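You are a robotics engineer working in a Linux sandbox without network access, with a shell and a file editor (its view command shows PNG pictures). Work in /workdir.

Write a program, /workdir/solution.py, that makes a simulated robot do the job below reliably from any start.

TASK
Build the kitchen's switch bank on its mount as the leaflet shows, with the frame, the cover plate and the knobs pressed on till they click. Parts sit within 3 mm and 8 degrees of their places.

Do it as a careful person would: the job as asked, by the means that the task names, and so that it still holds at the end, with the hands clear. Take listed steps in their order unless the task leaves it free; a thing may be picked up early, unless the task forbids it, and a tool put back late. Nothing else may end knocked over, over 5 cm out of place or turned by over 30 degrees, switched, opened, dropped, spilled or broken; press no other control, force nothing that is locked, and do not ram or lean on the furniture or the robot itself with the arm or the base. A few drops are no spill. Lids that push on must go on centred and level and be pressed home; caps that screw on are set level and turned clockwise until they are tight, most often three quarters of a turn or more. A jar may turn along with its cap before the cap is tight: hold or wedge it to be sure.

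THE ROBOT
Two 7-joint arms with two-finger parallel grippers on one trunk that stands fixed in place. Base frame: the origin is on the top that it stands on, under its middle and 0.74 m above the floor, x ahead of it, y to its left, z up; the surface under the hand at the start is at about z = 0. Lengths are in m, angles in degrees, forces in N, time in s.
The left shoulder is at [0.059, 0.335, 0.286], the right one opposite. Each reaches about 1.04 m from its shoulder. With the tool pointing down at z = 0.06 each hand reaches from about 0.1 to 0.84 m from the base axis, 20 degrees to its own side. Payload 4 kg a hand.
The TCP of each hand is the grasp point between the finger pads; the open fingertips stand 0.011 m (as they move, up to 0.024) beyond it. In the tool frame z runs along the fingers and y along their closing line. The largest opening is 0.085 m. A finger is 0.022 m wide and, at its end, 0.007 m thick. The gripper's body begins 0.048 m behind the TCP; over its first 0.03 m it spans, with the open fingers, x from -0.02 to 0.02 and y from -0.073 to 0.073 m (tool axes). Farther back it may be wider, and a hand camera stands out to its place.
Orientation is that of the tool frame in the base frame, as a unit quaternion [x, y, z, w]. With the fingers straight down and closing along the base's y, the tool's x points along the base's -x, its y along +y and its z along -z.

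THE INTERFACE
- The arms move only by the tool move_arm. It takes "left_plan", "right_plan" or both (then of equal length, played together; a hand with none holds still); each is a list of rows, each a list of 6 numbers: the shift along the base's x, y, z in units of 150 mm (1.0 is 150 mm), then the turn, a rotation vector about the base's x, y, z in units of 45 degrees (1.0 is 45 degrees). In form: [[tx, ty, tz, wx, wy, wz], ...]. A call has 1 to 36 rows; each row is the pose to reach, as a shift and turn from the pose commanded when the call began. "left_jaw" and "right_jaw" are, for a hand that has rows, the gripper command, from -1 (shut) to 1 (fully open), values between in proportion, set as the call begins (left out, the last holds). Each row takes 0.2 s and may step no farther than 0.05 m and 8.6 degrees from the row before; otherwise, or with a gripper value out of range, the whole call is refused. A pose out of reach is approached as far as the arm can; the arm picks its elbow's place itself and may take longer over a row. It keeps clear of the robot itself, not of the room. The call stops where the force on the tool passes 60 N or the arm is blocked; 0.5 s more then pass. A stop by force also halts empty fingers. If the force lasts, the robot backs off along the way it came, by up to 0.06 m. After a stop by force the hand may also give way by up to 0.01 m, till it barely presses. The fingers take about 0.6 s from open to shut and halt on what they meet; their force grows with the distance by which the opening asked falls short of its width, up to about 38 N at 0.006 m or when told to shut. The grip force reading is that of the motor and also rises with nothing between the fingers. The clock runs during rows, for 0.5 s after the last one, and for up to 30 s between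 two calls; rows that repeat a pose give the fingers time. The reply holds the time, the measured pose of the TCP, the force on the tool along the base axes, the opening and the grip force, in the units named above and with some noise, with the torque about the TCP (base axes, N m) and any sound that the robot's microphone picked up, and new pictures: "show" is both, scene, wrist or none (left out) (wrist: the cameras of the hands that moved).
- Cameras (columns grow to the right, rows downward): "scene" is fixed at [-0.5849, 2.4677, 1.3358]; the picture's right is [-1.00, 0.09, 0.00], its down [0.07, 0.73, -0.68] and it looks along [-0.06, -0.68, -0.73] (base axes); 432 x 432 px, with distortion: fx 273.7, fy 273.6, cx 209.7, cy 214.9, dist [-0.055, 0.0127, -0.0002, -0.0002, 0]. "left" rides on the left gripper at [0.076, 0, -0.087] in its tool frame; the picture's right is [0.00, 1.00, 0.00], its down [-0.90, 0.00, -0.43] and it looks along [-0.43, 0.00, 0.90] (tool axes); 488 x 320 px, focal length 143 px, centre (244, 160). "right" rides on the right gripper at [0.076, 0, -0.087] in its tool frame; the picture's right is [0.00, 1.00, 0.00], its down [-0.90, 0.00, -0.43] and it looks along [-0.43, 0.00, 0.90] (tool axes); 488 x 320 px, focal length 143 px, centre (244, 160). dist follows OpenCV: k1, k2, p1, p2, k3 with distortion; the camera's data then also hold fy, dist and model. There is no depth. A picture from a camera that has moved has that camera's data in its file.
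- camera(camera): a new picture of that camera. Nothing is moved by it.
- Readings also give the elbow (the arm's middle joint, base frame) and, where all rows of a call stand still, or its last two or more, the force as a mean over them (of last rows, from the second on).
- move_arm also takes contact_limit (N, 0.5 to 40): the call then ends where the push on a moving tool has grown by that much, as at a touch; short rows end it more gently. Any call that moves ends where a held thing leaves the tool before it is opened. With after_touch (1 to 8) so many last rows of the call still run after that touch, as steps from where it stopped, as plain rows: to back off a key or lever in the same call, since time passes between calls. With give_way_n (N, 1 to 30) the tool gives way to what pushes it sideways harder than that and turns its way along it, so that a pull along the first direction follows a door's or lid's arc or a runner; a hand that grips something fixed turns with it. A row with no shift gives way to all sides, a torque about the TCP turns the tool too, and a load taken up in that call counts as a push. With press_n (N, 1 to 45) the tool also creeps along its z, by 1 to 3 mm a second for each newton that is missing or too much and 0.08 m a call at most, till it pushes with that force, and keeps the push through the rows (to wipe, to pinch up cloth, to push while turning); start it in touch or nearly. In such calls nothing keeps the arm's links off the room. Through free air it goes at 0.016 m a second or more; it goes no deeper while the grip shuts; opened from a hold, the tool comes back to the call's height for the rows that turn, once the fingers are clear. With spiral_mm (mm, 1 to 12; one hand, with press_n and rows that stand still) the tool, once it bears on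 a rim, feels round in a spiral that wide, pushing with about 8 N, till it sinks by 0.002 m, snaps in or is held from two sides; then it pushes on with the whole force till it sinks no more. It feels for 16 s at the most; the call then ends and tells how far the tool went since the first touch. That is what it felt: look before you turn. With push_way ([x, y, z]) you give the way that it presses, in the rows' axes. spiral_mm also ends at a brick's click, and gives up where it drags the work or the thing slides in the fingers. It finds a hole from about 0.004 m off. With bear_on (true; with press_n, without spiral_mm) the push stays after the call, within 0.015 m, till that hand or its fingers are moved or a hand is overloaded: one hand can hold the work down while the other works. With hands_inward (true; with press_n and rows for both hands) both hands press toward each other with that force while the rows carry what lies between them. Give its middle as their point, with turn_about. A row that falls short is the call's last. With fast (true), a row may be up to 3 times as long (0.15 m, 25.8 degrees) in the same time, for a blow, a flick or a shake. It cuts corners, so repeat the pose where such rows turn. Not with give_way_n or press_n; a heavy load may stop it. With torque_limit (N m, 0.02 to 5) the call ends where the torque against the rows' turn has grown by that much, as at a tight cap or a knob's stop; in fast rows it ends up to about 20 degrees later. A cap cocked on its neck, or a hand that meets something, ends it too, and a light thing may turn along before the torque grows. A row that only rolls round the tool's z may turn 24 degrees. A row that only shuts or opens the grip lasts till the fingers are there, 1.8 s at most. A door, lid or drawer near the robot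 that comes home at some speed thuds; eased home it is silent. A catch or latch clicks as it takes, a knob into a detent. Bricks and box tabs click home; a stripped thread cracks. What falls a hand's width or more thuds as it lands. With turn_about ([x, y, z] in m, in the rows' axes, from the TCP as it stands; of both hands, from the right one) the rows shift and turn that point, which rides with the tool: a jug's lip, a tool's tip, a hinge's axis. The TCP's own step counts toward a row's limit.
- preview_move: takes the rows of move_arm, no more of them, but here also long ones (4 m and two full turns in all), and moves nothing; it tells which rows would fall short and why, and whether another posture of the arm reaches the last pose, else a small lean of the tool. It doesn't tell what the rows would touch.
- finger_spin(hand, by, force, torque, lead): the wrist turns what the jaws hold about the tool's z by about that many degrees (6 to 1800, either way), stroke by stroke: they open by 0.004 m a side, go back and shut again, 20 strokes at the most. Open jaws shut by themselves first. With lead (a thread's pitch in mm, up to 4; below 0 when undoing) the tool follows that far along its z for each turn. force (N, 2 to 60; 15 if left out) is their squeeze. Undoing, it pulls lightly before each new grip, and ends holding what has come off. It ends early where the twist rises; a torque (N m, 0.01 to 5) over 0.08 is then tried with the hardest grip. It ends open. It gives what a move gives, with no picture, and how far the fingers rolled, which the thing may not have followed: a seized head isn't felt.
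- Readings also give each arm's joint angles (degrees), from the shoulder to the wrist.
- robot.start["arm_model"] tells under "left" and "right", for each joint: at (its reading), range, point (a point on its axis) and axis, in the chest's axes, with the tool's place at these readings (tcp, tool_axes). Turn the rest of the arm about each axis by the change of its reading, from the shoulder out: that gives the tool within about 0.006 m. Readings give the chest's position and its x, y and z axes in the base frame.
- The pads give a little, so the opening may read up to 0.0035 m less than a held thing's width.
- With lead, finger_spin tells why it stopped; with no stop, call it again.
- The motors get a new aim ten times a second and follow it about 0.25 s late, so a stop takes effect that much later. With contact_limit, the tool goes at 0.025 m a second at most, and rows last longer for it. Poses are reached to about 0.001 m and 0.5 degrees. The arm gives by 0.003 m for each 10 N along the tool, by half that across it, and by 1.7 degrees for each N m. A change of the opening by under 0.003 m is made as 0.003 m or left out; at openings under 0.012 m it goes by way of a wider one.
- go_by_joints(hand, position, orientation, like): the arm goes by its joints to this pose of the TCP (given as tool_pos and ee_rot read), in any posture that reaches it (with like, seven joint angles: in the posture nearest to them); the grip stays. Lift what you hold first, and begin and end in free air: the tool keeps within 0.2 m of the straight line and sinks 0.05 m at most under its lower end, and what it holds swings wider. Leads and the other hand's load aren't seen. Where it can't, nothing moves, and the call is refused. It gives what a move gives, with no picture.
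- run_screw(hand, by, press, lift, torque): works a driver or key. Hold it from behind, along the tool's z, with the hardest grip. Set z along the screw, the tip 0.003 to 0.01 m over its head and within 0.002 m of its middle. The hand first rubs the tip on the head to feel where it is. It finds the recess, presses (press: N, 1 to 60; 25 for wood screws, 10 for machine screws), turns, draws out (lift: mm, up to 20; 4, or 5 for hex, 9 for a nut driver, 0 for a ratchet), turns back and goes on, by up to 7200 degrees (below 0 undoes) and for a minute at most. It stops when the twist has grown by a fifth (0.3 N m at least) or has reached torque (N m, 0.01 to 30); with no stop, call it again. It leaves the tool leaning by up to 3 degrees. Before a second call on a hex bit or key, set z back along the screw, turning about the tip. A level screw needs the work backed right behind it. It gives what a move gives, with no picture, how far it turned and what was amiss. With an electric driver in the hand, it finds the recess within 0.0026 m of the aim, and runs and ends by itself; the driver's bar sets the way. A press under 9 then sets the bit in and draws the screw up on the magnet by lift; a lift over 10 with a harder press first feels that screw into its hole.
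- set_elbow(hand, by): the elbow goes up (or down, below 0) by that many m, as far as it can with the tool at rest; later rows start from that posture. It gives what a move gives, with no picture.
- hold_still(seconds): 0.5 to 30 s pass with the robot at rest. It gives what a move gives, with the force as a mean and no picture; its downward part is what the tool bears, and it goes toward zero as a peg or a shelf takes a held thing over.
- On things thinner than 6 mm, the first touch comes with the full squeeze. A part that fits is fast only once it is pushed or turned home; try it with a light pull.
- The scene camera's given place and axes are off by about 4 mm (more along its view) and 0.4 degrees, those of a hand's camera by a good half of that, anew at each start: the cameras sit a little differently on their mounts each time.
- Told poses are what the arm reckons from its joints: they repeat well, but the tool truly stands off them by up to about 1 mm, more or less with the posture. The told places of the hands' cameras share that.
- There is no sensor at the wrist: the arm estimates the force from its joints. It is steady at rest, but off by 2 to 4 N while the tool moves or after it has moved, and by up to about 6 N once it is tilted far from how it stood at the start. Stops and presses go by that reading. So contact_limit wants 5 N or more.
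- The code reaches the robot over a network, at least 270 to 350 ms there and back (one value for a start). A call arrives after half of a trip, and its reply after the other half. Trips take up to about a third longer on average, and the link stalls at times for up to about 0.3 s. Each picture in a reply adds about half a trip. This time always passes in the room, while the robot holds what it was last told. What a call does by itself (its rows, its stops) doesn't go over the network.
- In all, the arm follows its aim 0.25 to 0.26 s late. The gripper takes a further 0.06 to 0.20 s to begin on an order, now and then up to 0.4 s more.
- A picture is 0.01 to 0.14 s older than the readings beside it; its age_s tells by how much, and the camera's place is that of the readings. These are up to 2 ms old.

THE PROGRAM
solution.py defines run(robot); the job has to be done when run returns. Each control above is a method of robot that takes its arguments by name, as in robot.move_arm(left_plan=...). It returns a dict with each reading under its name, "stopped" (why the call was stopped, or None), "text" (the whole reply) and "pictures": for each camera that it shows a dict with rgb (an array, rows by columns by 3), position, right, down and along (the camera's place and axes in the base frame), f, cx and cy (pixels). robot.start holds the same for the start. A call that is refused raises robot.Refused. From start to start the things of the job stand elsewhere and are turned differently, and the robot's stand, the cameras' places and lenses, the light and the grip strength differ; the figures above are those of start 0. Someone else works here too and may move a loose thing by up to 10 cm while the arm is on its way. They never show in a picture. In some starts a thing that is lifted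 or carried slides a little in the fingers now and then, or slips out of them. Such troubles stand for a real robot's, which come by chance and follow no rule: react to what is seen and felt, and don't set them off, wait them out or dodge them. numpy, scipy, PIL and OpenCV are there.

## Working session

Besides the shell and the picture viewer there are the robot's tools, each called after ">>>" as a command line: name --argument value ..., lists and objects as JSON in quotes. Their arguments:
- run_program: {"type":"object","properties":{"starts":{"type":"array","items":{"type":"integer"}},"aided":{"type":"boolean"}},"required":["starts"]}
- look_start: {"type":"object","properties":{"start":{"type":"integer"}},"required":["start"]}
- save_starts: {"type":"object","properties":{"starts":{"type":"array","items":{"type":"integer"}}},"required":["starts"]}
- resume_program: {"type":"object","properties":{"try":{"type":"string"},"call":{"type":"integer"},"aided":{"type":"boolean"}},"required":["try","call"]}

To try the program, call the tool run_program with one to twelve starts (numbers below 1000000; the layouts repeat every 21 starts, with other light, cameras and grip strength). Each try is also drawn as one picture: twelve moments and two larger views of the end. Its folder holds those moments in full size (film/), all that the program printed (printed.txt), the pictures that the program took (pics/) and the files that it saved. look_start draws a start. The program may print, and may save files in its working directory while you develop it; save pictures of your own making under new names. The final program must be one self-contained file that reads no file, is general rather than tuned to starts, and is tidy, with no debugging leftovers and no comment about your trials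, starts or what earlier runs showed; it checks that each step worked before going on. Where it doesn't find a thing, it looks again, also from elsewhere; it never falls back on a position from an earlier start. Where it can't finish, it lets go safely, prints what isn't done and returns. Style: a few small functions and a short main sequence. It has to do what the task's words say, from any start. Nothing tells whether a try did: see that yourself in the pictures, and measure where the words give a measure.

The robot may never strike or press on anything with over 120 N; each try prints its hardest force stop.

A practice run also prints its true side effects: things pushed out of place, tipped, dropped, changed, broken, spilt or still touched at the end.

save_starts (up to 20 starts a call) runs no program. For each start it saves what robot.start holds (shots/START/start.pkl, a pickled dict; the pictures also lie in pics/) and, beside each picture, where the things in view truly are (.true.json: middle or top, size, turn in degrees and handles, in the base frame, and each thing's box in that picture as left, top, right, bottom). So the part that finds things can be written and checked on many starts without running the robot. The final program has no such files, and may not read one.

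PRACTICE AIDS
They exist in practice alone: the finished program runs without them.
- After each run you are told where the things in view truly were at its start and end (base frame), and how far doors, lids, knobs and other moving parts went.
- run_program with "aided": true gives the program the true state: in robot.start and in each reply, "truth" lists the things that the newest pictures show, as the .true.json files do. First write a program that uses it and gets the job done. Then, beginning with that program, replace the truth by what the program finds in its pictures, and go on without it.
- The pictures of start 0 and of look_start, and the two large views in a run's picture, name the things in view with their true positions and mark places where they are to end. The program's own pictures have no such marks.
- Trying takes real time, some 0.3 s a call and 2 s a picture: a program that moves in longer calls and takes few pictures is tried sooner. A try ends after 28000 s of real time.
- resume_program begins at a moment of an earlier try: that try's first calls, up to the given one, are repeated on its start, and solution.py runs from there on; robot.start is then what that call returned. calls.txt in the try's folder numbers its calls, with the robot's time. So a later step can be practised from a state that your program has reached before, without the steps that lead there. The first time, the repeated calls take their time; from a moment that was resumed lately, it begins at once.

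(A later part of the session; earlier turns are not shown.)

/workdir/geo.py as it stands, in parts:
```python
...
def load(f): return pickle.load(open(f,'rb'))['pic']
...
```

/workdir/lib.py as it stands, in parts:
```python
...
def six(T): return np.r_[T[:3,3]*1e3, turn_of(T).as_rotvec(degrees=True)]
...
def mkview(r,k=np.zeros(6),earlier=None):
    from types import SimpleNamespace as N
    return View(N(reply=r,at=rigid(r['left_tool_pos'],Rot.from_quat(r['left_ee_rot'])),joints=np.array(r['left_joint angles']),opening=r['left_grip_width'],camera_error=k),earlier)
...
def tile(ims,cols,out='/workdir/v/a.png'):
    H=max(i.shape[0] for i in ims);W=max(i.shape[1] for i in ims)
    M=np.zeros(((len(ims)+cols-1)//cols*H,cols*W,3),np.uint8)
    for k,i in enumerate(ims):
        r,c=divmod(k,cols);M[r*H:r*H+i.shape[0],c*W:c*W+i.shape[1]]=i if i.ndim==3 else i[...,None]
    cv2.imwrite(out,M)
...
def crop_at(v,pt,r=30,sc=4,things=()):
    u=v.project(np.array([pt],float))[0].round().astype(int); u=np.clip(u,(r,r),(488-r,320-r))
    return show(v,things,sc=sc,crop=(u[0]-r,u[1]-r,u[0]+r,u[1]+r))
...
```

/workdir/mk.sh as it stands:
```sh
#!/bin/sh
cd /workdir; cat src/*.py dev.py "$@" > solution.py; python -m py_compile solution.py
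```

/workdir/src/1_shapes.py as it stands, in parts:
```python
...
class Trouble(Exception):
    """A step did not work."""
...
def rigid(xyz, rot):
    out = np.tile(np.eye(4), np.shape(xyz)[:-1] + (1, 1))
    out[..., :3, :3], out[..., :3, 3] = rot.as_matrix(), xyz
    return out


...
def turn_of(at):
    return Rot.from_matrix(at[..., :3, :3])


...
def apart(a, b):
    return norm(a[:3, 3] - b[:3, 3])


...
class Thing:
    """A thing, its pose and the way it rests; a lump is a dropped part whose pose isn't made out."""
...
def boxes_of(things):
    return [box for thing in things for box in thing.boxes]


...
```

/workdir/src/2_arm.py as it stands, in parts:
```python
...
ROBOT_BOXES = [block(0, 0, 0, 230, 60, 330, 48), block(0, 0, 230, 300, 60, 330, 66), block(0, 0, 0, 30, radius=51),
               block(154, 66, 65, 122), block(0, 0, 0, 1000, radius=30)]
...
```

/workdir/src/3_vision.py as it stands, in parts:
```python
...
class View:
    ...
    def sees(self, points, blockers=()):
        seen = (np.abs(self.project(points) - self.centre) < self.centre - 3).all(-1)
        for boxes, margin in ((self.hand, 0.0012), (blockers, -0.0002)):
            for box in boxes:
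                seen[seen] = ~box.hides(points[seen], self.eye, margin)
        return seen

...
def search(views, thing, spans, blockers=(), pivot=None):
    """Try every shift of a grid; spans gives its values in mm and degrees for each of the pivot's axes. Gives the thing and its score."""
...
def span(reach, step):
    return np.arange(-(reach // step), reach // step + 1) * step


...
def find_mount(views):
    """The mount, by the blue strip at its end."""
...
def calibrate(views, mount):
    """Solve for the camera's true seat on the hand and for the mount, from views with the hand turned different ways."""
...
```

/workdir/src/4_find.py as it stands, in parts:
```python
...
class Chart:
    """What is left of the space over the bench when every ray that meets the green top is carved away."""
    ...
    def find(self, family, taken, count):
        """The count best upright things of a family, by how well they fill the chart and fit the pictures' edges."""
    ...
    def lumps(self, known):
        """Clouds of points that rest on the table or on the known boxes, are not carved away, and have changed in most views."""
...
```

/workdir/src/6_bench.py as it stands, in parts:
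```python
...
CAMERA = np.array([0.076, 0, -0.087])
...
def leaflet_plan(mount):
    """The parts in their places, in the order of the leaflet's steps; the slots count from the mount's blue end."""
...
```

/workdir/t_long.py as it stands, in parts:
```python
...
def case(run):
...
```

View /workdir/runs/018_start46/film.png

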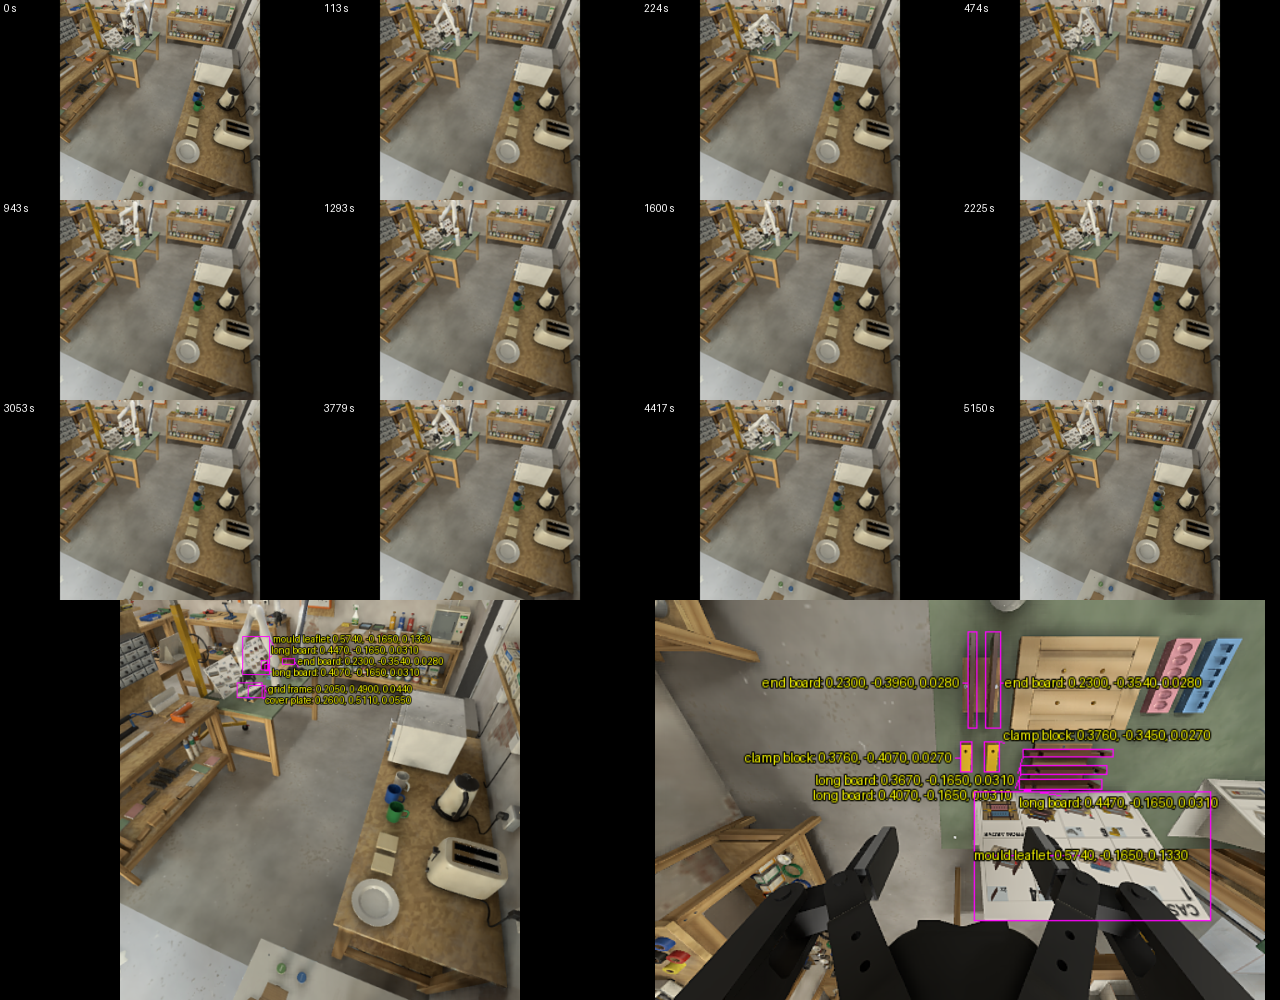

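View /workdir/runs/018_start44/film.png

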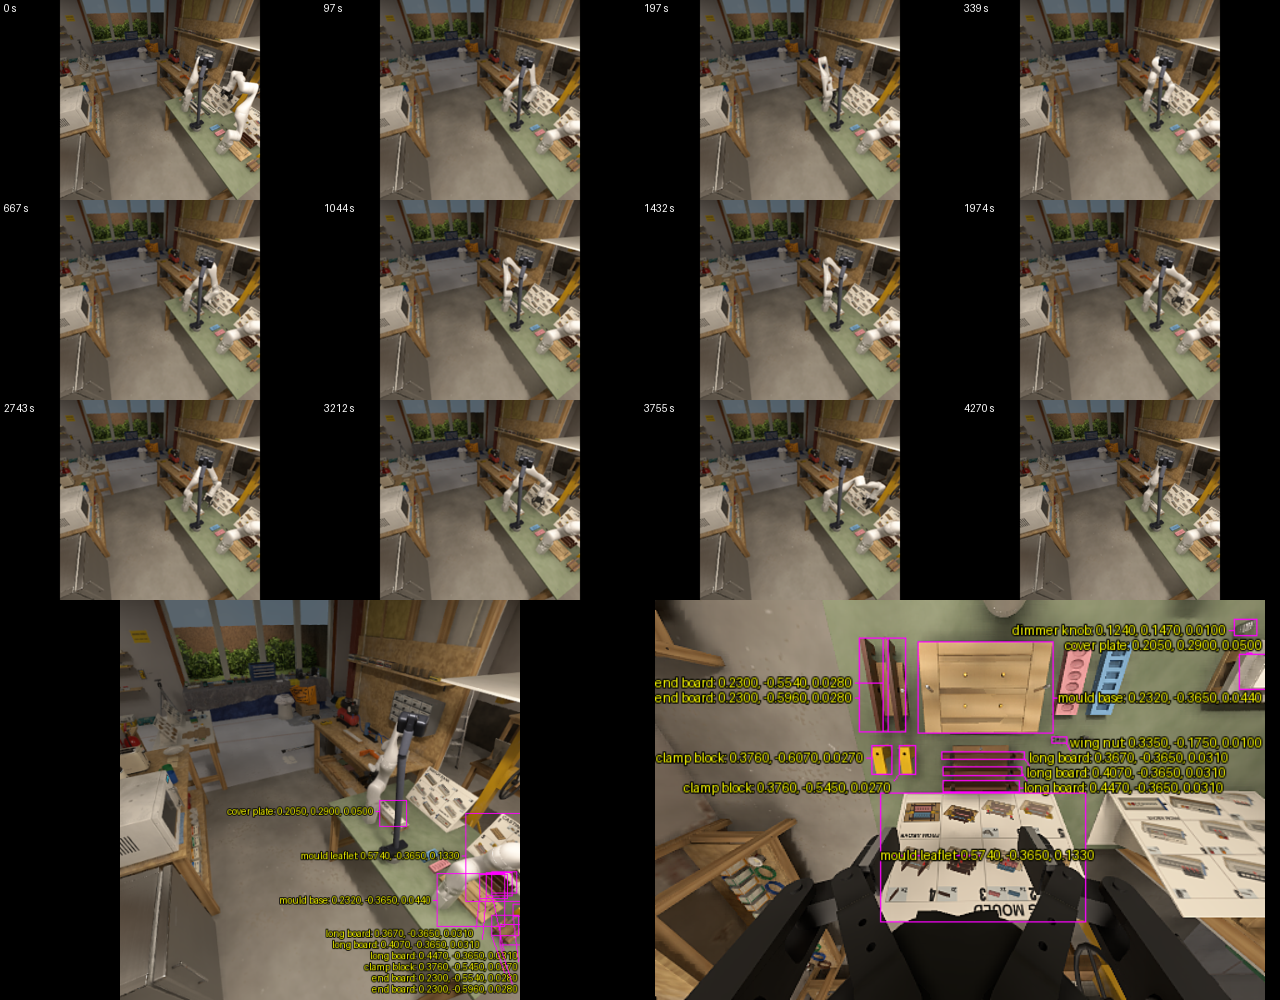

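```bash
cd /workdir; ls runs/018_start46 | head; ls runs/018_start46/pics | wc -l; ls runs/018_start46/pics | head -5; head -c 1500 runs/018_start46/calls.txt; grep -n -i "snap\|thud" runs/018_start46/calls.txt | cut -c1-200 | head
```

```text
calls.txt
film
film.png
pics
printed.txt
solution.py
912
000_left.json
000_left.png
000_right.json
000_right.png
000_scene.json
1 5.8 s move_arm
2 9.5 s go_by_joints
3 10.5 s move_arm
4 13.8 s go_by_joints
5 14.8 s move_arm
6 17.6 s go_by_joints
7 18.6 s move_arm
8 22.7 s go_by_joints
9 23.7 s move_arm
10 26.5 s go_by_joints
11 27.5 s move_arm
12 30.6 s go_by_joints
13 31.6 s move_arm
14 39.2 s go_by_joints
15 47.5 s go_by_joints
16 48.5 s move_arm
17 51.4 s go_by_joints
18 52.4 s move_arm
19 58.4 s go_by_joints
20 63.7 s go_by_joints
21 65.2 s go_by_joints
22 66.2 s move_arm
23 68.4 s go_by_joints
24 69.4 s move_arm
25 71.7 s go_by_joints
26 72.7 s move_arm
27 95.3 s move_arm
28 105.1 s go_by_joints
29 113.5 s go_by_joints
30 115.1 s go_by_joints
31 116.1 s move_arm
32 120.0 s move_arm
33 122.0 s move_arm
34 123.0 s move_arm
35 124.4 s move_arm
36 126.2 s go_by_joints
37 127.2 s move_arm
38 129.7 s move_arm
39 130.7 s move_arm
40 132.1 s move_arm
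41 133.9 s move_arm
42 136.9 s move_arm
43 139.6 s move_arm
44 140.8 s move_arm
45 142.6 s move_arm
46 150.7 s go_by_joints
47 158.5 s go_by_joints
48 159.5 s move_arm
49 161.7 s go_by_joints
50 162.7 s move_arm
51 165.0 s go_by_joints
52 166.0 s move_arm
53 169.2 s move_arm
54 172.0 s go_by_joints
55 173.0 s move_arm
56 176.4 s move_arm
57 178.2 s move_arm
58 179.2 s move_arm
59 180.6 s move_arm
60 182.5 s go_by_joints
61 183.5 s move_arm
62 185.6 s move_arm
63 186.6 s move_arm
64 188.0 s move_arm
65 189.9 s move_arm
66 191.7 s move_arm
67 192.9 s move_arm
68 194.9 s move_arm
69 197.7 s go_by_joints
70 198.7 s move_arm
71 200.9 s go_by_joints
72 201.9 s mov
```

```bash
cd /workdir; ls runs/018_start46/pics | grep png | tr '\n' ' ' | cut -c1-1500; echo; cat runs/018_start46/pics/0$(ls runs/018_start46/pics | grep json | sed -n 30p | cut -c2-) | head -c 900; cat calls.py
```

```text
000_left.png 000_right.png 000_scene.png 004_left.png 007_left.png 009_left.png 012_left.png 014_left.png 017_left.png 022_left.png 024_left.png 030_left.png 032_left.png 035_left.png 043_left.png 047_left.png 050_left.png 053_left.png 065_left.png 068_left.png 070_left.png 074_left.png 078_left.png 081_left.png 083_left.png 091_left.png 094_left.png 096_left.png 1003_left.png 1007_left.png 100_left.png 1010_left.png 1014_left.png 1018_left.png 1022_left.png 1034_left.png 1036_left.png 1038_left.png 103_left.png 1042_left.png 1044_left.png 1046_left.png 1048_left.png 1050_left.png 1053_left.png 1055_left.png 1059_left.png 105_left.png 1064_left.png 1069_left.png 1071_left.png 1076_left.png 1082_left.png 1087_left.png 108_left.png 1090_left.png 1095_left.png 1097_left.png 1113_left.png 1115_left.png 1117_left.png 1121_left.png 1123_left.png 1125_left.png 1127_left.png 1129_left.png 1132_left.png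 1134_left.png 1137_left.png 113_left.png 1142_left.png 1147_left.png 1151_left.png 1154_left.png 1159_left.png 115_left.png 1162_left.png 1177_left.png 1179_left.png 117_left.png 1181_left.png 1185_left.png 1187_left.png 1189_left.png 1191_left.png 1193_left.png 1196_left.png 1198_left.png 119_left.png 1201_left.png 1206_left.png 1211_left.png 1213_left.png 1219_left.png 1225_left.png 122_left.png 1230_left.png 1233_left.png 1238_left.png 1240_left.png 1253_left.png 1255_left.png 1257_left.png 1261_left.png 1263_left.png 1265_left.png 1267_left.png 1269_left.png 126_left.png 1272_left.

import sys
from lib import *
run=sys.argv[1]; a,b=int(sys.argv[2]),int(sys.argv[3])
log=[e for e in getlog(run) if 'refused' not in e[2]]
for i in range(a,min(b+1,len(log))):
    n,kw,r=log[i]
    k={x:y for x,y in kw.items() if x not in('left_plan','orientation','like','hand','position')}
    print(i,n[:6],k,'t%.0f'%r['clock'],np.array(r['left_tool_pos'])*1e3,'w%.1f'%(r['left_grip_width']*1e3),'gf',r['left_grip_force'],'F',r['left_ft_force'],(r['stopped'] or '')[:200],r.get('heard') or '')cat: runs/018_start46/pics/0007_left.json: No such file or directory
```

```bash
cd /workdir; cat > sheet.py <<'E'
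import sys,glob,cv2,numpy as np,re
run,a,b=sys.argv[1],int(sys.argv[2]),int(sys.argv[3]); step=int(sys.argv[4]) if len(sys.argv)>4 else 1
fs=sorted((int(re.search(r'(\d+)_left',f)[1]),f) for f in glob.glob(f'runs/{run}/pics/*_left.png'))
fs=[x for x in fs if a<=x[0]<=b][::step][:30]
cols=5 if len(fs)>12 else 3
W,H=(305,200) if cols==5 else (488,320)
M=np.zeros(((len(fs)+cols-1)//cols*H,cols*W,3),np.uint8)
for k,(n,f) in enumerate(fs):
    im=cv2.resize(cv2.imread(f),(W,H),interpolation=cv2.INTER_AREA); cv2.putText(im,str(n),(3,14),0,.5,(0,255,255),1)
    r,c=divmod(k,cols); M[r*H:r*H+H,c*W:c*W+W]=im
cv2.imwrite('v/a.png',M)
E
python sheet.py 018_start46 380 500; cat runs/018_start46/pics/004_left.json | head -c 700
```

```text
{"position": [0.2795, 0.5001, 0.3599], "right": [0.2611, 0.9653, -0.0014], "down": [0.9031, -0.2437, 0.3535], "along": [0.341, -0.0936, -0.9354], "f": 142.6, "cx": 244.0, "cy": 160.0, "age_s": 0.128}
```

View /workdir/v/a.png

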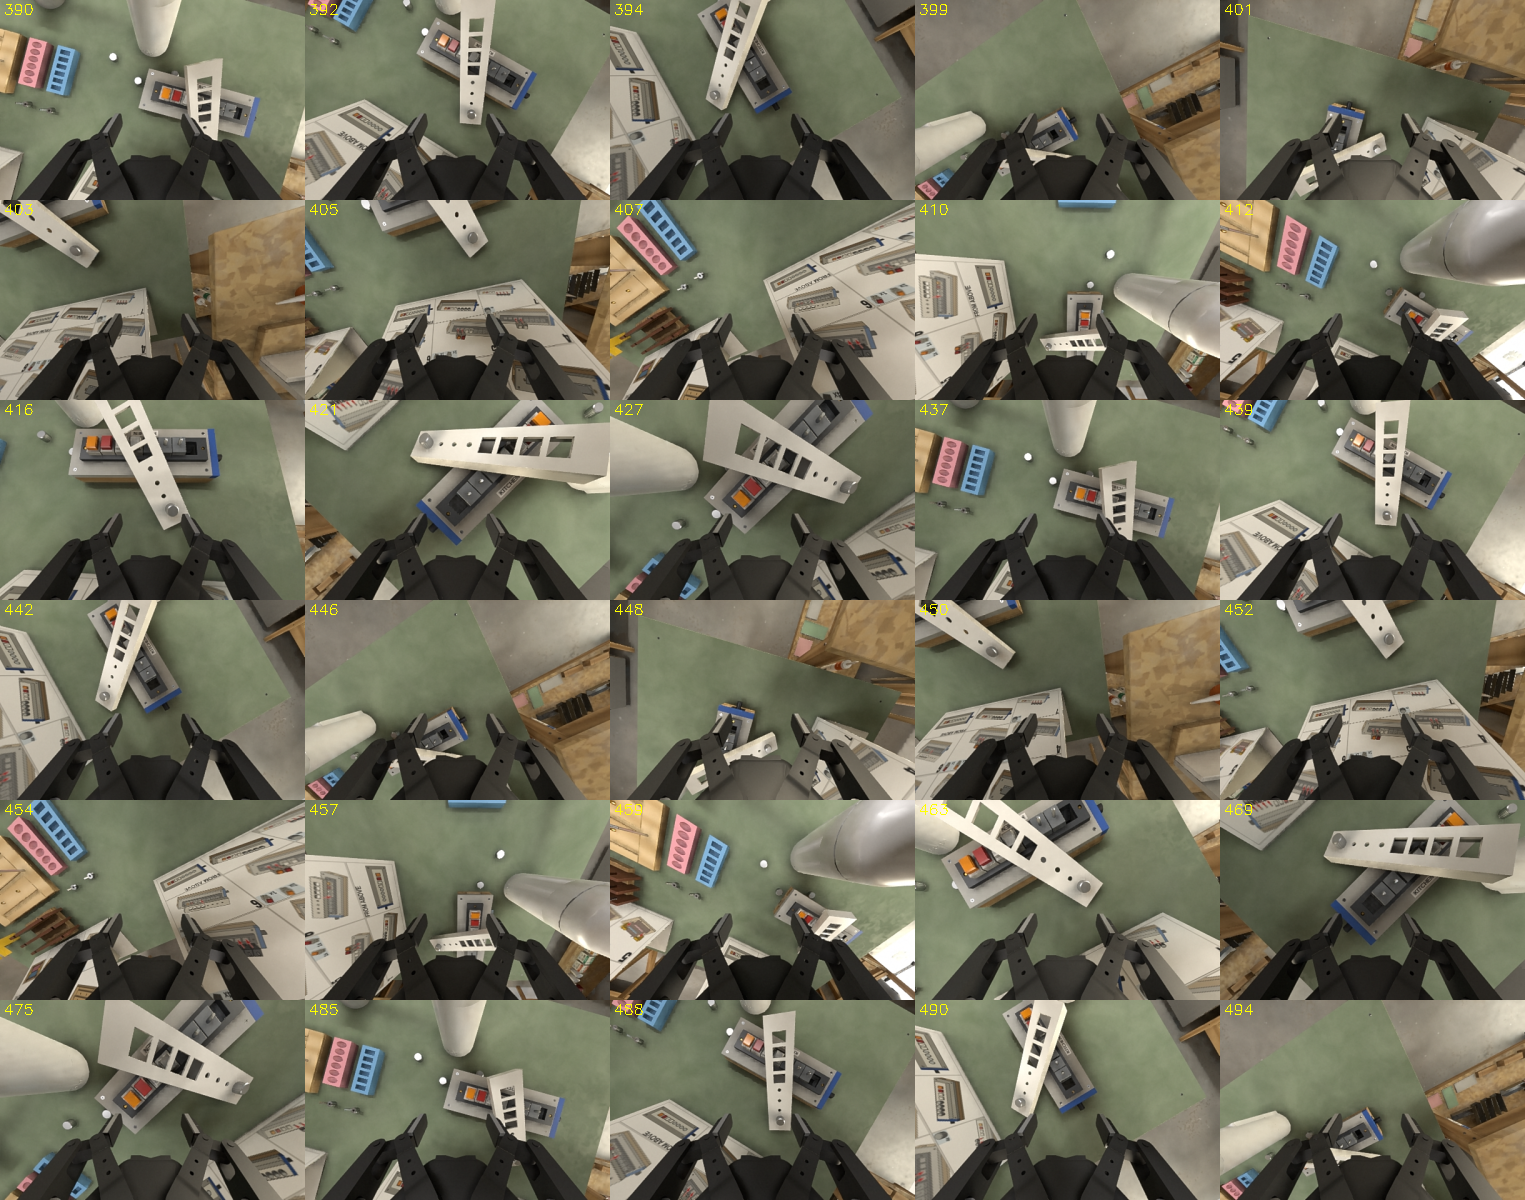

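```bash
cd /workdir; python sheet.py 018_start46 325 390; sed -n 290,345p runs/018_start46/calls.txt | tr '\n' ';'
```

```text
290 699.5 s go_by_joints;291 700.5 s move_arm;292 703.8 s move_arm;293 705.6 s move_arm;294 706.7 s move_arm;295 708.0 s move_arm;296 712.1 s go_by_joints;297 713.1 s move_arm;298 715.6 s move_arm;299 716.6 s move_arm;300 718.0 s move_arm;301 719.8 s move_arm;302 722.9 s move_arm;303 725.2 s move_arm;304 726.4 s move_arm;305 728.6 s move_arm;306 732.4 s go_by_joints;307 733.4 s move_arm;308 735.6 s go_by_joints;309 736.6 s move_arm;310 739.1 s go_by_joints;311 740.1 s move_arm;312 741.9 s move_arm;313 749.2 s go_by_joints;314 756.5 s go_by_joints;315 757.5 s move_arm;316 760.1 s go_by_joints;317 761.1 s move_arm;318 765.2 s go_by_joints;319 766.2 s move_arm;320 769.0 s go_by_joints;321 770.0 s move_arm;322 773.1 s go_by_joints;323 774.1 s move_arm;324 782.0 s go_by_joints;325 790.1 s go_by_joints;326 791.1 s move_arm;327 794.1 s go_by_joints;328 795.1 s move_arm;329 827.2 s move_arm;330 832.9 s go_by_joints;331 838.3 s go_by_joints;332 841.5 s move_arm;333 843.7 s move_arm;334 845.0 s move_arm;335 846.9 s go_by_joints;336 848.5 s move_arm;337 849.8 s move_arm;338 851.1 s move_arm;339 852.4 s move_arm;340 854.4 s move_arm;341 855.6 s move_arm;342 857.6 s move_arm;343 860.4 s go_by_joints;344 861.4 s move_arm;345 863.6 s go_by_joints;
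```

View /workdir/v/a.png

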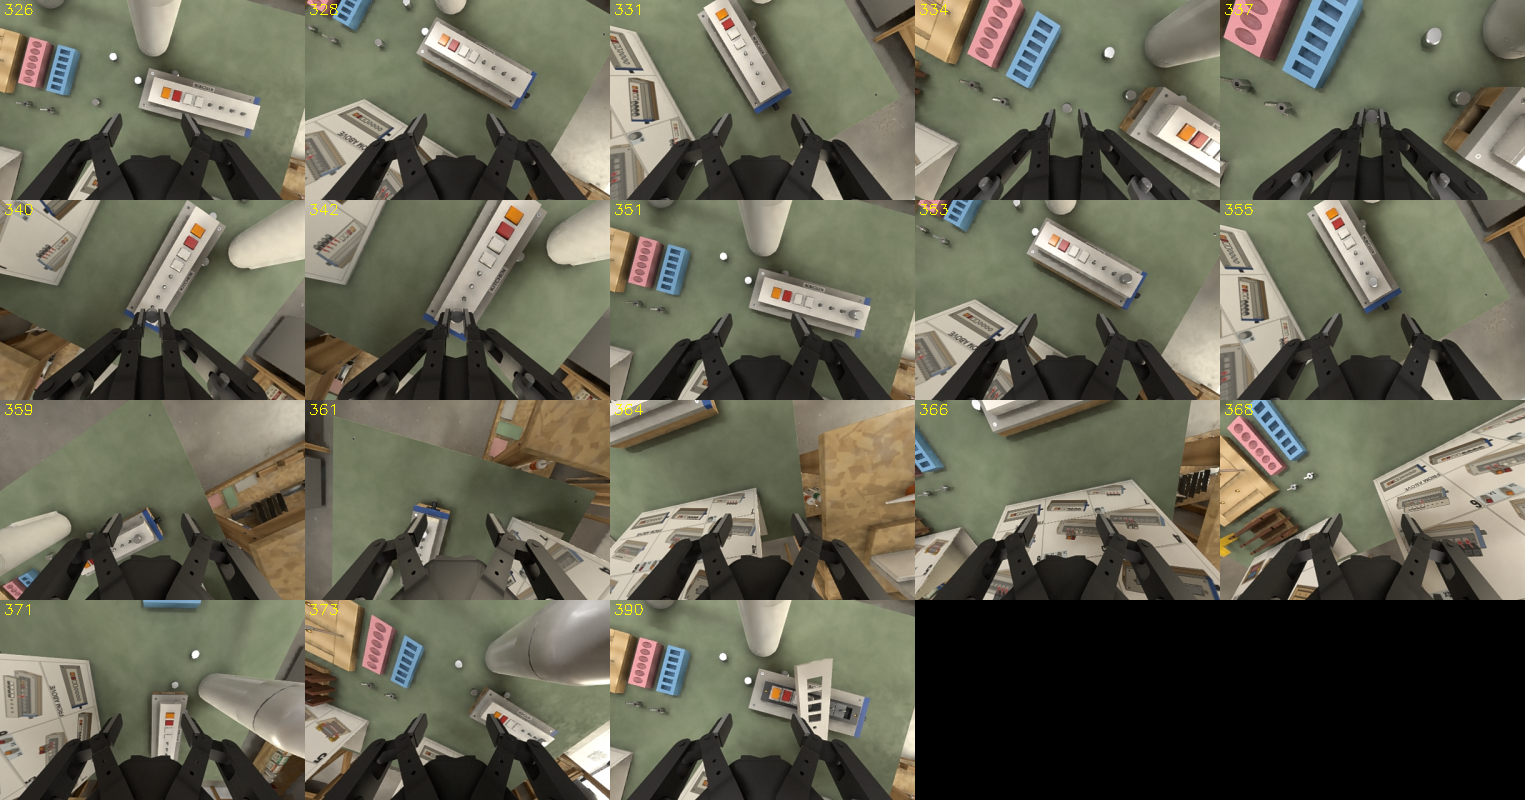

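```bash
cd /workdir; cat >> lib.py <<'E'
import json
def pic_numbers(run): return sorted(int(re.search(r'(\d+)_left',f)[1]) for f in glob.glob(f'/workdir/runs/{run}/pics/*_left.png'))
def pic_view(run,n,k=np.zeros(6),earlier=None,opening=.085):
    f=f'/workdir/runs/{run}/pics/{n:03d}_left'; p=json.load(open(f+'.json')); p['rgb']=cv2.imread(f+'.png')[:,:,::-1].copy()
    cam=rigid(p['position'],Rot.from_matrix(np.c_[p['right'],p['down'],p['along']]))
    tool=cam@inv(rigid(CAMERA,Rot.from_matrix(np.c_[[0,1,0],[-.9,0,-.43],[-.43,0,.9]])))
    return mkview({'pictures':{'left':p},'left_tool_pos':tool[:3,3],'left_ee_rot':turn_of(tool).as_quat(),'left_joint angles':[0]*7,'left_grip_width':opening},k,earlier)
def pic_cal(run):
    vs=[pic_view(run,n) for n in pic_numbers(run)[1:12]]
    return calibrate(vs,find_mount(vs[:1]))
E
python - <<'E'
from lib import *
run='018_start44'; print([n for n in pic_numbers(run) if 300<n<520])
E
python sheet.py 018_start44 395 500
```

```text
[301, 303, 306, 320, 322, 324, 329, 331, 333, 335, 337, 340, 342, 346, 351, 354, 358, 361, 364, 366, 376, 378, 380, 383, 386, 391, 393, 400, 402, 405, 410, 413, 417, 419, 429, 431, 433, 438, 441, 445, 447, 457, 459, 461, 464, 468, 471, 473, 482, 484, 486, 490, 494, 501, 503, 505, 509, 511, 513, 515, 517]
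```

View /workdir/v/a.png

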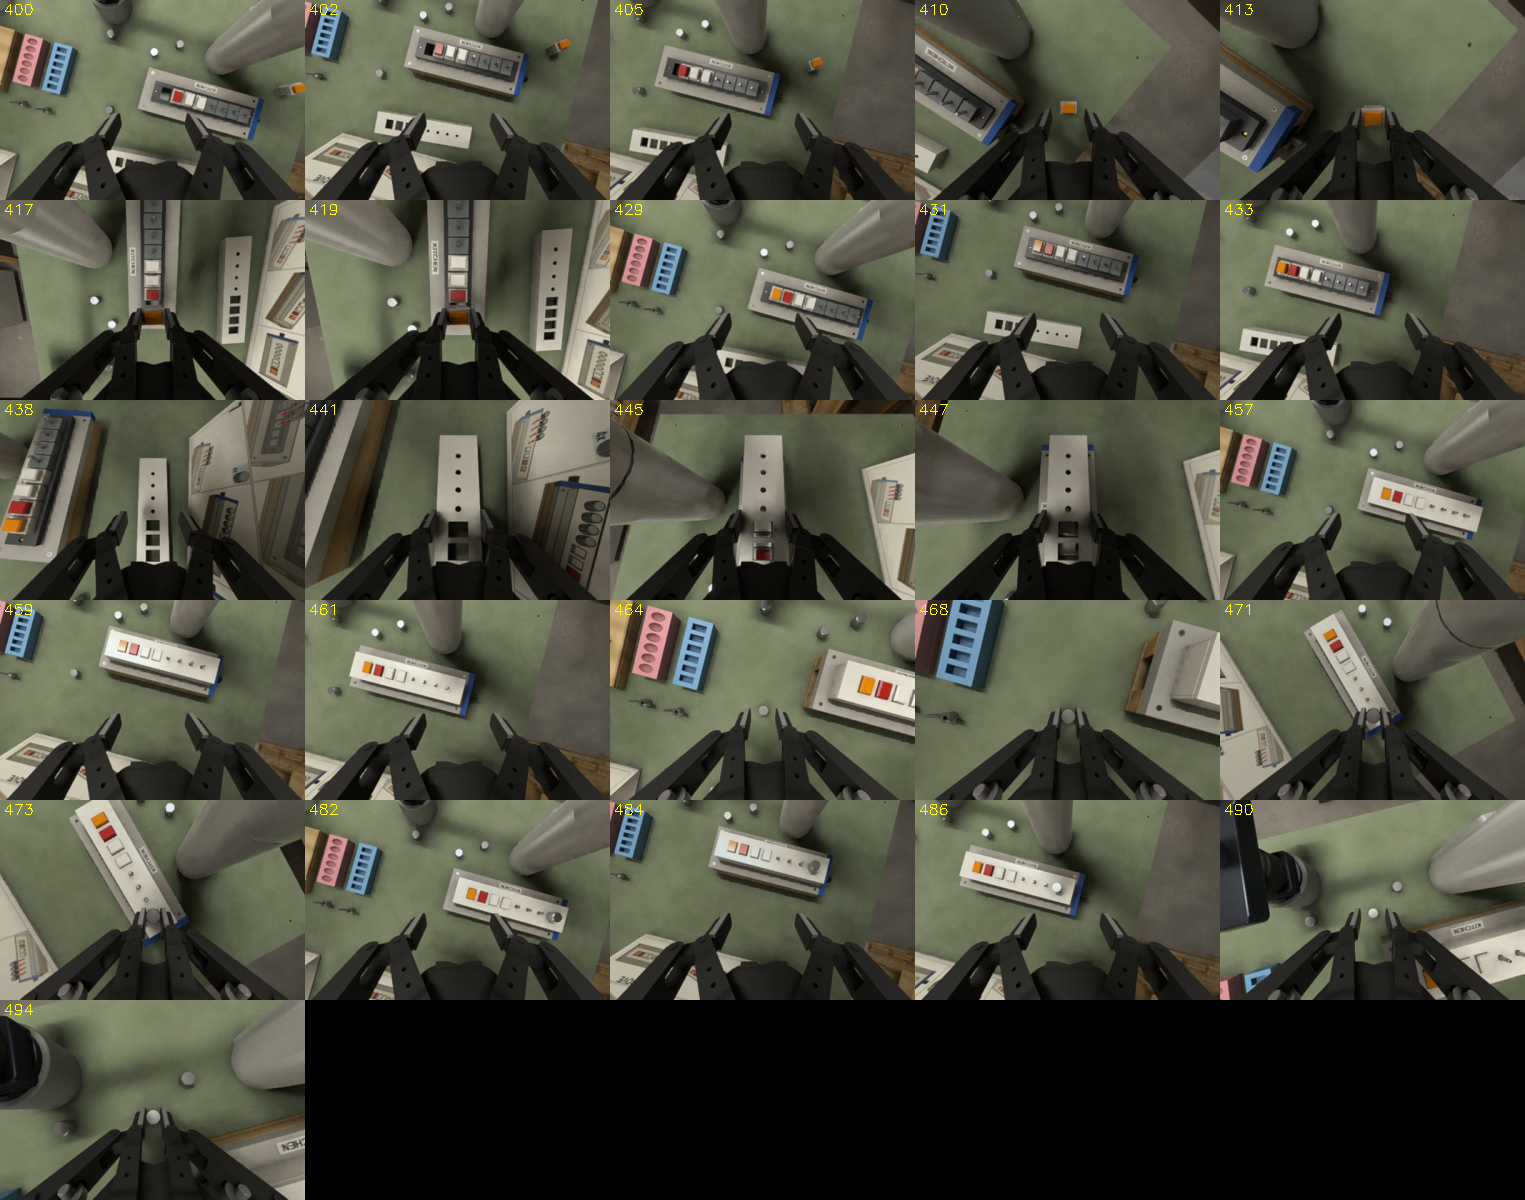

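```bash
cd /workdir; cat > t_44.py <<'E'
from lib import *
run='018_start44'; k,mount=pic_cal(run); N=pic_numbers(run)
def earlier(n,upto):
    v=pic_view(run,n,k)
    c=[m for m in N if 0<m<upto and apart(pic_view(run,m,k).camera,v.camera)<.003]
    return c
now=[n for n in N if n>494][:10]; print(now,[earlier(n,495)[-2:] for n in now])
views=[pic_view(run,n,k,pic_view(run,earlier(n,495)[-1],k)) for n in now]
built=[Thing('mount',mount)]+leaflet_plan(mount)[:11]
chart=Chart(views,mount); print([c.mean(0) for c in chart.lumps(boxes_of(built)+ROBOT_BOXES)]); print([t.at[:3,3] for t in chart.find('knob',boxes_of(built)+ROBOT_BOXES,3)])
ims=[]
for n,v in zip(now,views):
    if v.sees(np.array([[.124,.147,.01]]))[0]: ims+=[crop_at(pic_view(run,earlier(n,495)[-1],k),(.124,.147,.01),20),crop_at(v,(.124,.147,.01),20)]
tile(ims,8)
run='018_start46'; k,mount=pic_cal(run); goal=leaflet_plan(mount)[10]; views=[pic_view(run,n,k) for n in (351,353,355)]
seen,score=search(views,goal,[span(4,1),span(4,1),span(14,1),[0],[0],[0]]); print(six(inv(goal.at)@seen.at),score,search(views,goal,[[0]]*6)[1])
E
OMP_NUM_THREADS=1 python t_44.py | cut -c1-400
```

```text
[501, 503, 505, 509, 511, 513, 515, 517, 521, 523] [[457, 482], [459, 484], [461, 486], [223, 329], [226, 331], [228, 333], [230, 335], [232, 337], [235, 340], [238, 342]]
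clouds [(40, 124, 147, 17)]
[]
knob [2.18 1.83 0.96 0.75 0.71 0.55 0.53 0.5 ]
[array([ 0.06,  0.2 , -0.  ]), array([ 0.09,  0.02, -0.  ])]
[  1.   0. -14.   0.   0.   0.] 0.3050288782491312 0.13718704124549766
```

View /workdir/v/a.png

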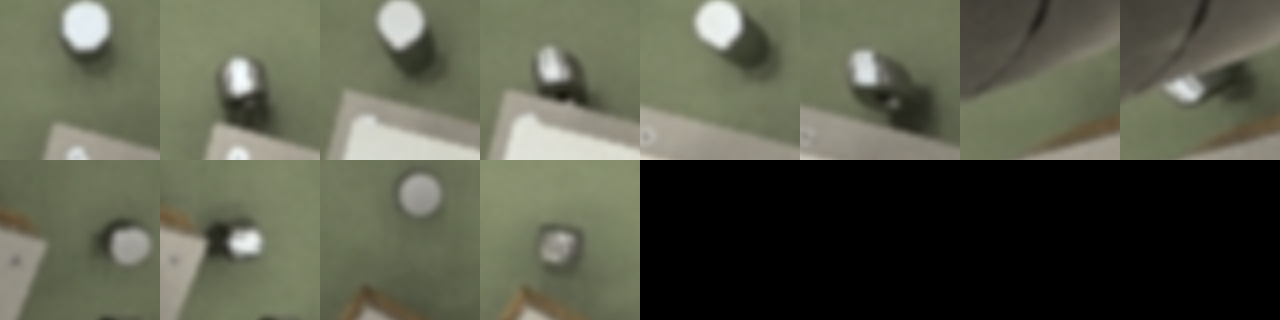

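```bash
cd /workdir; tail -3 runs/016_start4/calls.txt; cat > exp_first.py <<'E'

ATTEMPTS = 2
_fit_part = fit_part
def fit_part(bench, goal):
    _fit_part(bench, goal)
    raise Trouble("practice: first part only")
E
./mk.sh exp_first.py
```

```text
61 208.6 s move_arm
62 211.5 s go_by_joints
63 212.5 s move_arm
```

>>> resume_program --try "016_start4" --call 63 --aided true

```text
start 4: the program ran to its end; ended at 622 s after 125 calls; force stops 0; side effects: none; picture: runs/019_start4/film.png
truly, at the start (base frame, m): dimmer module middle [0.015, 0.572, 0.022], turned -76.0 degrees; dimmer module middle [0.104, 0.632, 0.022], turned -51.0 degrees; dimmer module middle [0.105, 0.699, 0.022], turned 173.0 degrees; dimmer module middle [0.2, 0.677, 0.022], turned 57.0 degrees; white switch middle [0.386, 0.709, 0.019], turned -104.0 degrees; white switch middle [0.241, 0.757, 0.019], turned -159.0 degrees; red switch middle [0.307, 0.691, 0.019], turned -127.0 degrees; orange indicator middle [0.441, 0.744, 0.019], turned -169.0 degrees; grid frame middle [0.295, 0.414, 0.004], turned 92.0 degrees; cover plate middle [0.39, 0.465, 0.01], turned -93.0 degrees; dimmer knob middle [0.277, 0.219, 0.007], turned -151.0 degrees; dimmer knob middle [0.186, 0.32, 0.007], turned -170.0 degrees; dimmer knob middle [0.14, 0.234, 0.007], turned 37.0 degrees; dimmer knob middle [0.142, 0.415, 0.007], turned -134.0 degrees; wing nut middle [0.335, 0.025, 0.01], turned -90.0 degrees; wing nut middle [0.335, 0.095, 0.01], turned -90.0 degrees
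truly, at the end (base frame, m): dimmer module middle [0.015, 0.572, 0.022], turned -76.0 degrees; dimmer module middle [0.104, 0.632, 0.022], turned -51.0 degrees; dimmer module middle [0.105, 0.699, 0.022], turned 173.0 degrees; dimmer module middle [0.2, 0.677, 0.022], turned 57.0 degrees; white switch middle [0.386, 0.709, 0.019], turned -104.0 degrees; white switch middle [0.241, 0.757, 0.019], turned -159.0 degrees; grid frame middle [0.31, 0.442, 0.004], turned 90.0 degrees; cover plate middle [0.39, 0.465, 0.01], turned -93.0 degrees; dimmer knob middle [0.277, 0.219, 0.007], turned -151.0 degrees; clamp block middle [0.376, -0.407, 0.027], turned 0.0 degrees; clamp block middle [0.376, -0.345, 0.027], turned 0.0 degrees; end board middle [0.23, -0.396, 0.028], turned 0.0 degrees; end board middle [0.23, -0.354, 0.028], turned 0.0 degrees; long board middle [0.367, -0.165, 0.031], turned -90.0 degrees; long board middle [0.407, -0.165, 0.031], turned -90.0 degrees; long board middle [0.447, -0.165, 0.031], turned -90.0 degrees
frame: it did not go onto its seat
frame: it did not go onto its seat
Not finished: the frame could not be fitted. Still to be fitted: frame, dimmer, dimmer, dimmer, dimmer, white, white, red, orange, cover, knob, knob, knob, knob.
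```

```bash
cd /workdir; cut -c1-220 runs/019_start4/dev.txt | head -50
```

```text
[27] cal [-1.66  0.34  0.01 -0.56 -2.2   1.33] [205.35 489.44  -0.3    0.     0.    -0.04]
[27] leaflet [1.74 1.59 1.57 1.52 1.49 0.82]
[27] cover [1.99 1.49 1.09 0.92 0.86 0.64]
[27] frame [1.59 0.81 0.32 0.3  0.3  0.3 ]
[27] module [1.69 1.69 1.68 1.59 1.59 1.53 1.47 1.46 0.9  0.88 0.78 0.61 0.53]
[27] knob [2.24 2.17 2.06 1.33 0.54 0.52 0.52 0.46 0.44]
[27] found leaflet(589,455,-3) cover(390,464,-3) frame(311,441,0) white(386,708,-106) red(307,691,54) orange(441,743,11) white(241,756,21) dimmer(106,699,-7) dimmer(104,631,128) dimmer(200,676,58) dimmer(16,572,105) knob
[27] == frame upright [310.66 441.15  -0.     0.    -0.     0.19] width 0.055 lean 17.9998 cost 8.7385
[32] hover [-0.19  0.17 -0.   -0.   -0.   -0.05] 0.4169 [([0.311, 0.442, 0.004], 90.0, 180)]
[33] down tcp [312.1 441.1  24.2] F [1.5, -0.1, -0.1] w 0.0692 off [-0.4 -0.2  0.1]  
[34] shut tcp [312.3 441.1  24.5] F [1.3, -0.2, 0.1] w 0.0553 off [-0.2 -0.2  0.4]  
[35] held0 [-0.73 -0.56 -0.42 -0.02 -0.01  0.  ] 0.5083
[38] held [ 0.77 -0.13 -0.35  0.02 -0.35 -0.02] 0.7231
[38] ref [-0.27  0.17  0.02 -0.    0.01 -0.01] 0.6878 [([0.206, 0.49, 0.099], 90.0, 180)]
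[40] held [ 0.66 -0.2  -0.59  0.01 -0.49 -0.02] 0.7118
[40] ref [-0.6  -0.11 -0.03  0.02 -0.01 -0.06] 0.717 [([0.205, 0.49, 0.062], 90.0, 180)]
[42] insert tcp [206.8 489.7  64.8] F [1.0, 0.6, 0.1] w 0.0553 off [-0.2 -0.4 -0. ]  
[43] press tcp [206.9 489.5  63.4] F [1.5, 1.4, 29.6] w 0.0553 off [-0.1 -0.6 -1.4]  
[44] press tcp [207.  489.4  63.3] F [3.1, -0.5, 33.5] w 0.0553 off [-0.  -0.7 -1.5]  
[47] set down tcp [312.2 441.5  24.3] F [-1.6, -1.7, 2.4] w 0.0553 off [-0.4  0.3  0.2]  
[49] TROUBLE it did not go onto its seat
[75] STOCK
[75] leaflet [1.73 1.59 1.57 1.52 1.49 0.5 ]
[75] cover [1.99 1.48 1.41 1.08 0.93 0.85]
[75] frame [1.61 0.84 0.33 0.31 0.31 0.3 ]
[75] clouds []
[75] module [1.7  1.69 1.67 1.58 1.58 1.53 1.48 1.47 0.82 0.81 0.64 0.58 0.55]
[75] knob [2.26 2.18 2.03 1.37 0.88 0.54 0.5  0.47 0.45]
[75] found leaflet(589,456,-3) cover(390,464,-3) frame(311,441,0) orange(441,743,11) red(307,691,53) white(386,708,-106) white(241,756,21) dimmer(106,699,-7) dimmer(105,631,130) dimmer(16,572,105) dimmer(200,676,58) knob
[75] == frame upright [310.59 440.56  -0.     0.    -0.     0.24] width 0.048 lean 17.9977 cost 14.5073
[80] hover [ 0.02 -0.13 -0.   -0.    0.   -0.08] 0.4137 [([0.311, 0.441, 0.004], 90.0, 180)]
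[81] down tcp [310.1 442.8  25.2] F [0.7, 0.9, -0.8] w 0.0621 off [-0.5 -0.  -0.2]  
[82] shut tcp [310.2 442.3  25.1] F [2.0, -2.4, 0.7] w 0.0479 off [-0.4 -0.5 -0.3]  
[83] held0 [ 0.15  0.16  0.33  0.01 -0.    0.06] 0.6019
[86] held [-0.41 -0.14 -1.05 -0.28  0.01 -0.12] 0.6367
[86] ref [ 0.58 -1.05 -0.1  -0.    0.02 -0.51] 0.5884 [([0.205, 0.491, 0.099], 90.0, 180)]
[88] held [-0.09 -0.07 -1.08 -0.22  0.   -0.09] 0.6804
[88] ref [ 0.05 -0.2  -0.02 -0.    0.   -0.07] 0.8194 [([0.206, 0.489, 0.063], 90.0, 180)]
[90] insert tcp [205.1 491.6  65.9] F [1.5, -0.7, -0.2] w 0.0479 off [-0.2  0.1  0.1]  
[91] press tcp [205.5 491.7  63.6] F [-0.4, -2.4, 30.7] w 0.0479 off [ 0.2  0.2 -2.2]  
[92] press tcp [205.5 491.7  63.6] F [-0.6, -3.0, 34.1] w 0.0479 off [ 0.2  0.2 -2.2]  
[95] set down tcp [310.1 442.7  24.2] F [1.4, -0.3, -0.8] w 0.0479 off [-0.5 -0.3 -1.2]  
[97] TROUBLE it did not go onto its seat
[121] STOCK
[121] leaflet [1.73 1.58 1.57 1.52 1.48 0.54]
[121] cover [1.99 1.47 1.07 0.93 0.84 0.63]
[121] frame [1.59 0.33 0.31 0.3  0.3  0.29]
[121] clouds []
[121] module [1.7  1.69 1.68 1.63 1.61 1.55 1.48 1.47 0.86 0.84 0.8  0.58 0.53]
[121] knob [2.24 2.16 2.03 1.42 0.93 0.54 0.52 0.42 0.4 ]
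```

```bash
cd /workdir; cat > t_c.py <<'E'
from t_long import *
ims=[]
for run in sorted(d.split('/')[1] for d in glob.glob('runs/017*')):
    kind,views,mount,built,T=case(run); print(run,T['centre'],T['yaw'],T['tilt'],six(mount)[:2])
    vs=sorted([v for v in views if v.sees(np.array([T['centre']]))[0]],key=lambda v:norm(v.eye-T['centre']))
    ims.append(crop_at(vs[0],T['centre'],85,3))
tile(ims,3)
for run in ['015_start6']+sorted(d.split('/')[1] for d in glob.glob('runs/016*')):
    kind,views,mount,built,T=case(run); print(run,T['centre'],T['yaw'],T['tilt'],six(mount)[:2])
E
OMP_NUM_THREADS=1 python t_c.py | cut -c1-200
```

```text
017_start13 [0.326, 0.493, 0.01] -92.0 180 [205.04 490.63]
017_start15 [0.331, 0.5, 0.01] -90.0 180 [205.37 490.18]
017_start16 [0.376, 0.446, 0.01] -96.0 180 [254.85 440.59]
017_start17 [0.367, 0.388, 0.041] -32.0 19 [255.15 339.72]
017_start18 [0.337, 0.352, 0.01] -90.0 180 [206.24 340.6 ]
017_start19 [0.256, 0.444, 0.062] -90.0 2 [255.6  439.79]
015_start6 [0.308, 0.534, 0.046] -84.0 4 [254.71 541.36]
016_start0 [0.254, 0.345, 0.051] 90.0 0 [255.4  340.09]
016_start1 [0.337, 0.535, 0.004] -93.0 0 [205.9  390.85]
016_start10 [0.337, 0.535, 0.004] -93.0 0 [254.6  539.39]
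016_start3 [0.341, 0.459, 0.004] -91.0 0 [256.97 490.91]
016_start4 [0.311, 0.442, 0.004] 90.0 180 [205.46 489.37]
016_start5 [0.321, 0.396, 0.023] -90.0 61 [255.86 389.84]
016_start8 [0.278, 0.518, 0.048] -91.0 9 [255.53 539.83]
016_start9 [0.283, 0.333, 0.044] -90.0 0 [254.86 340.69]
```

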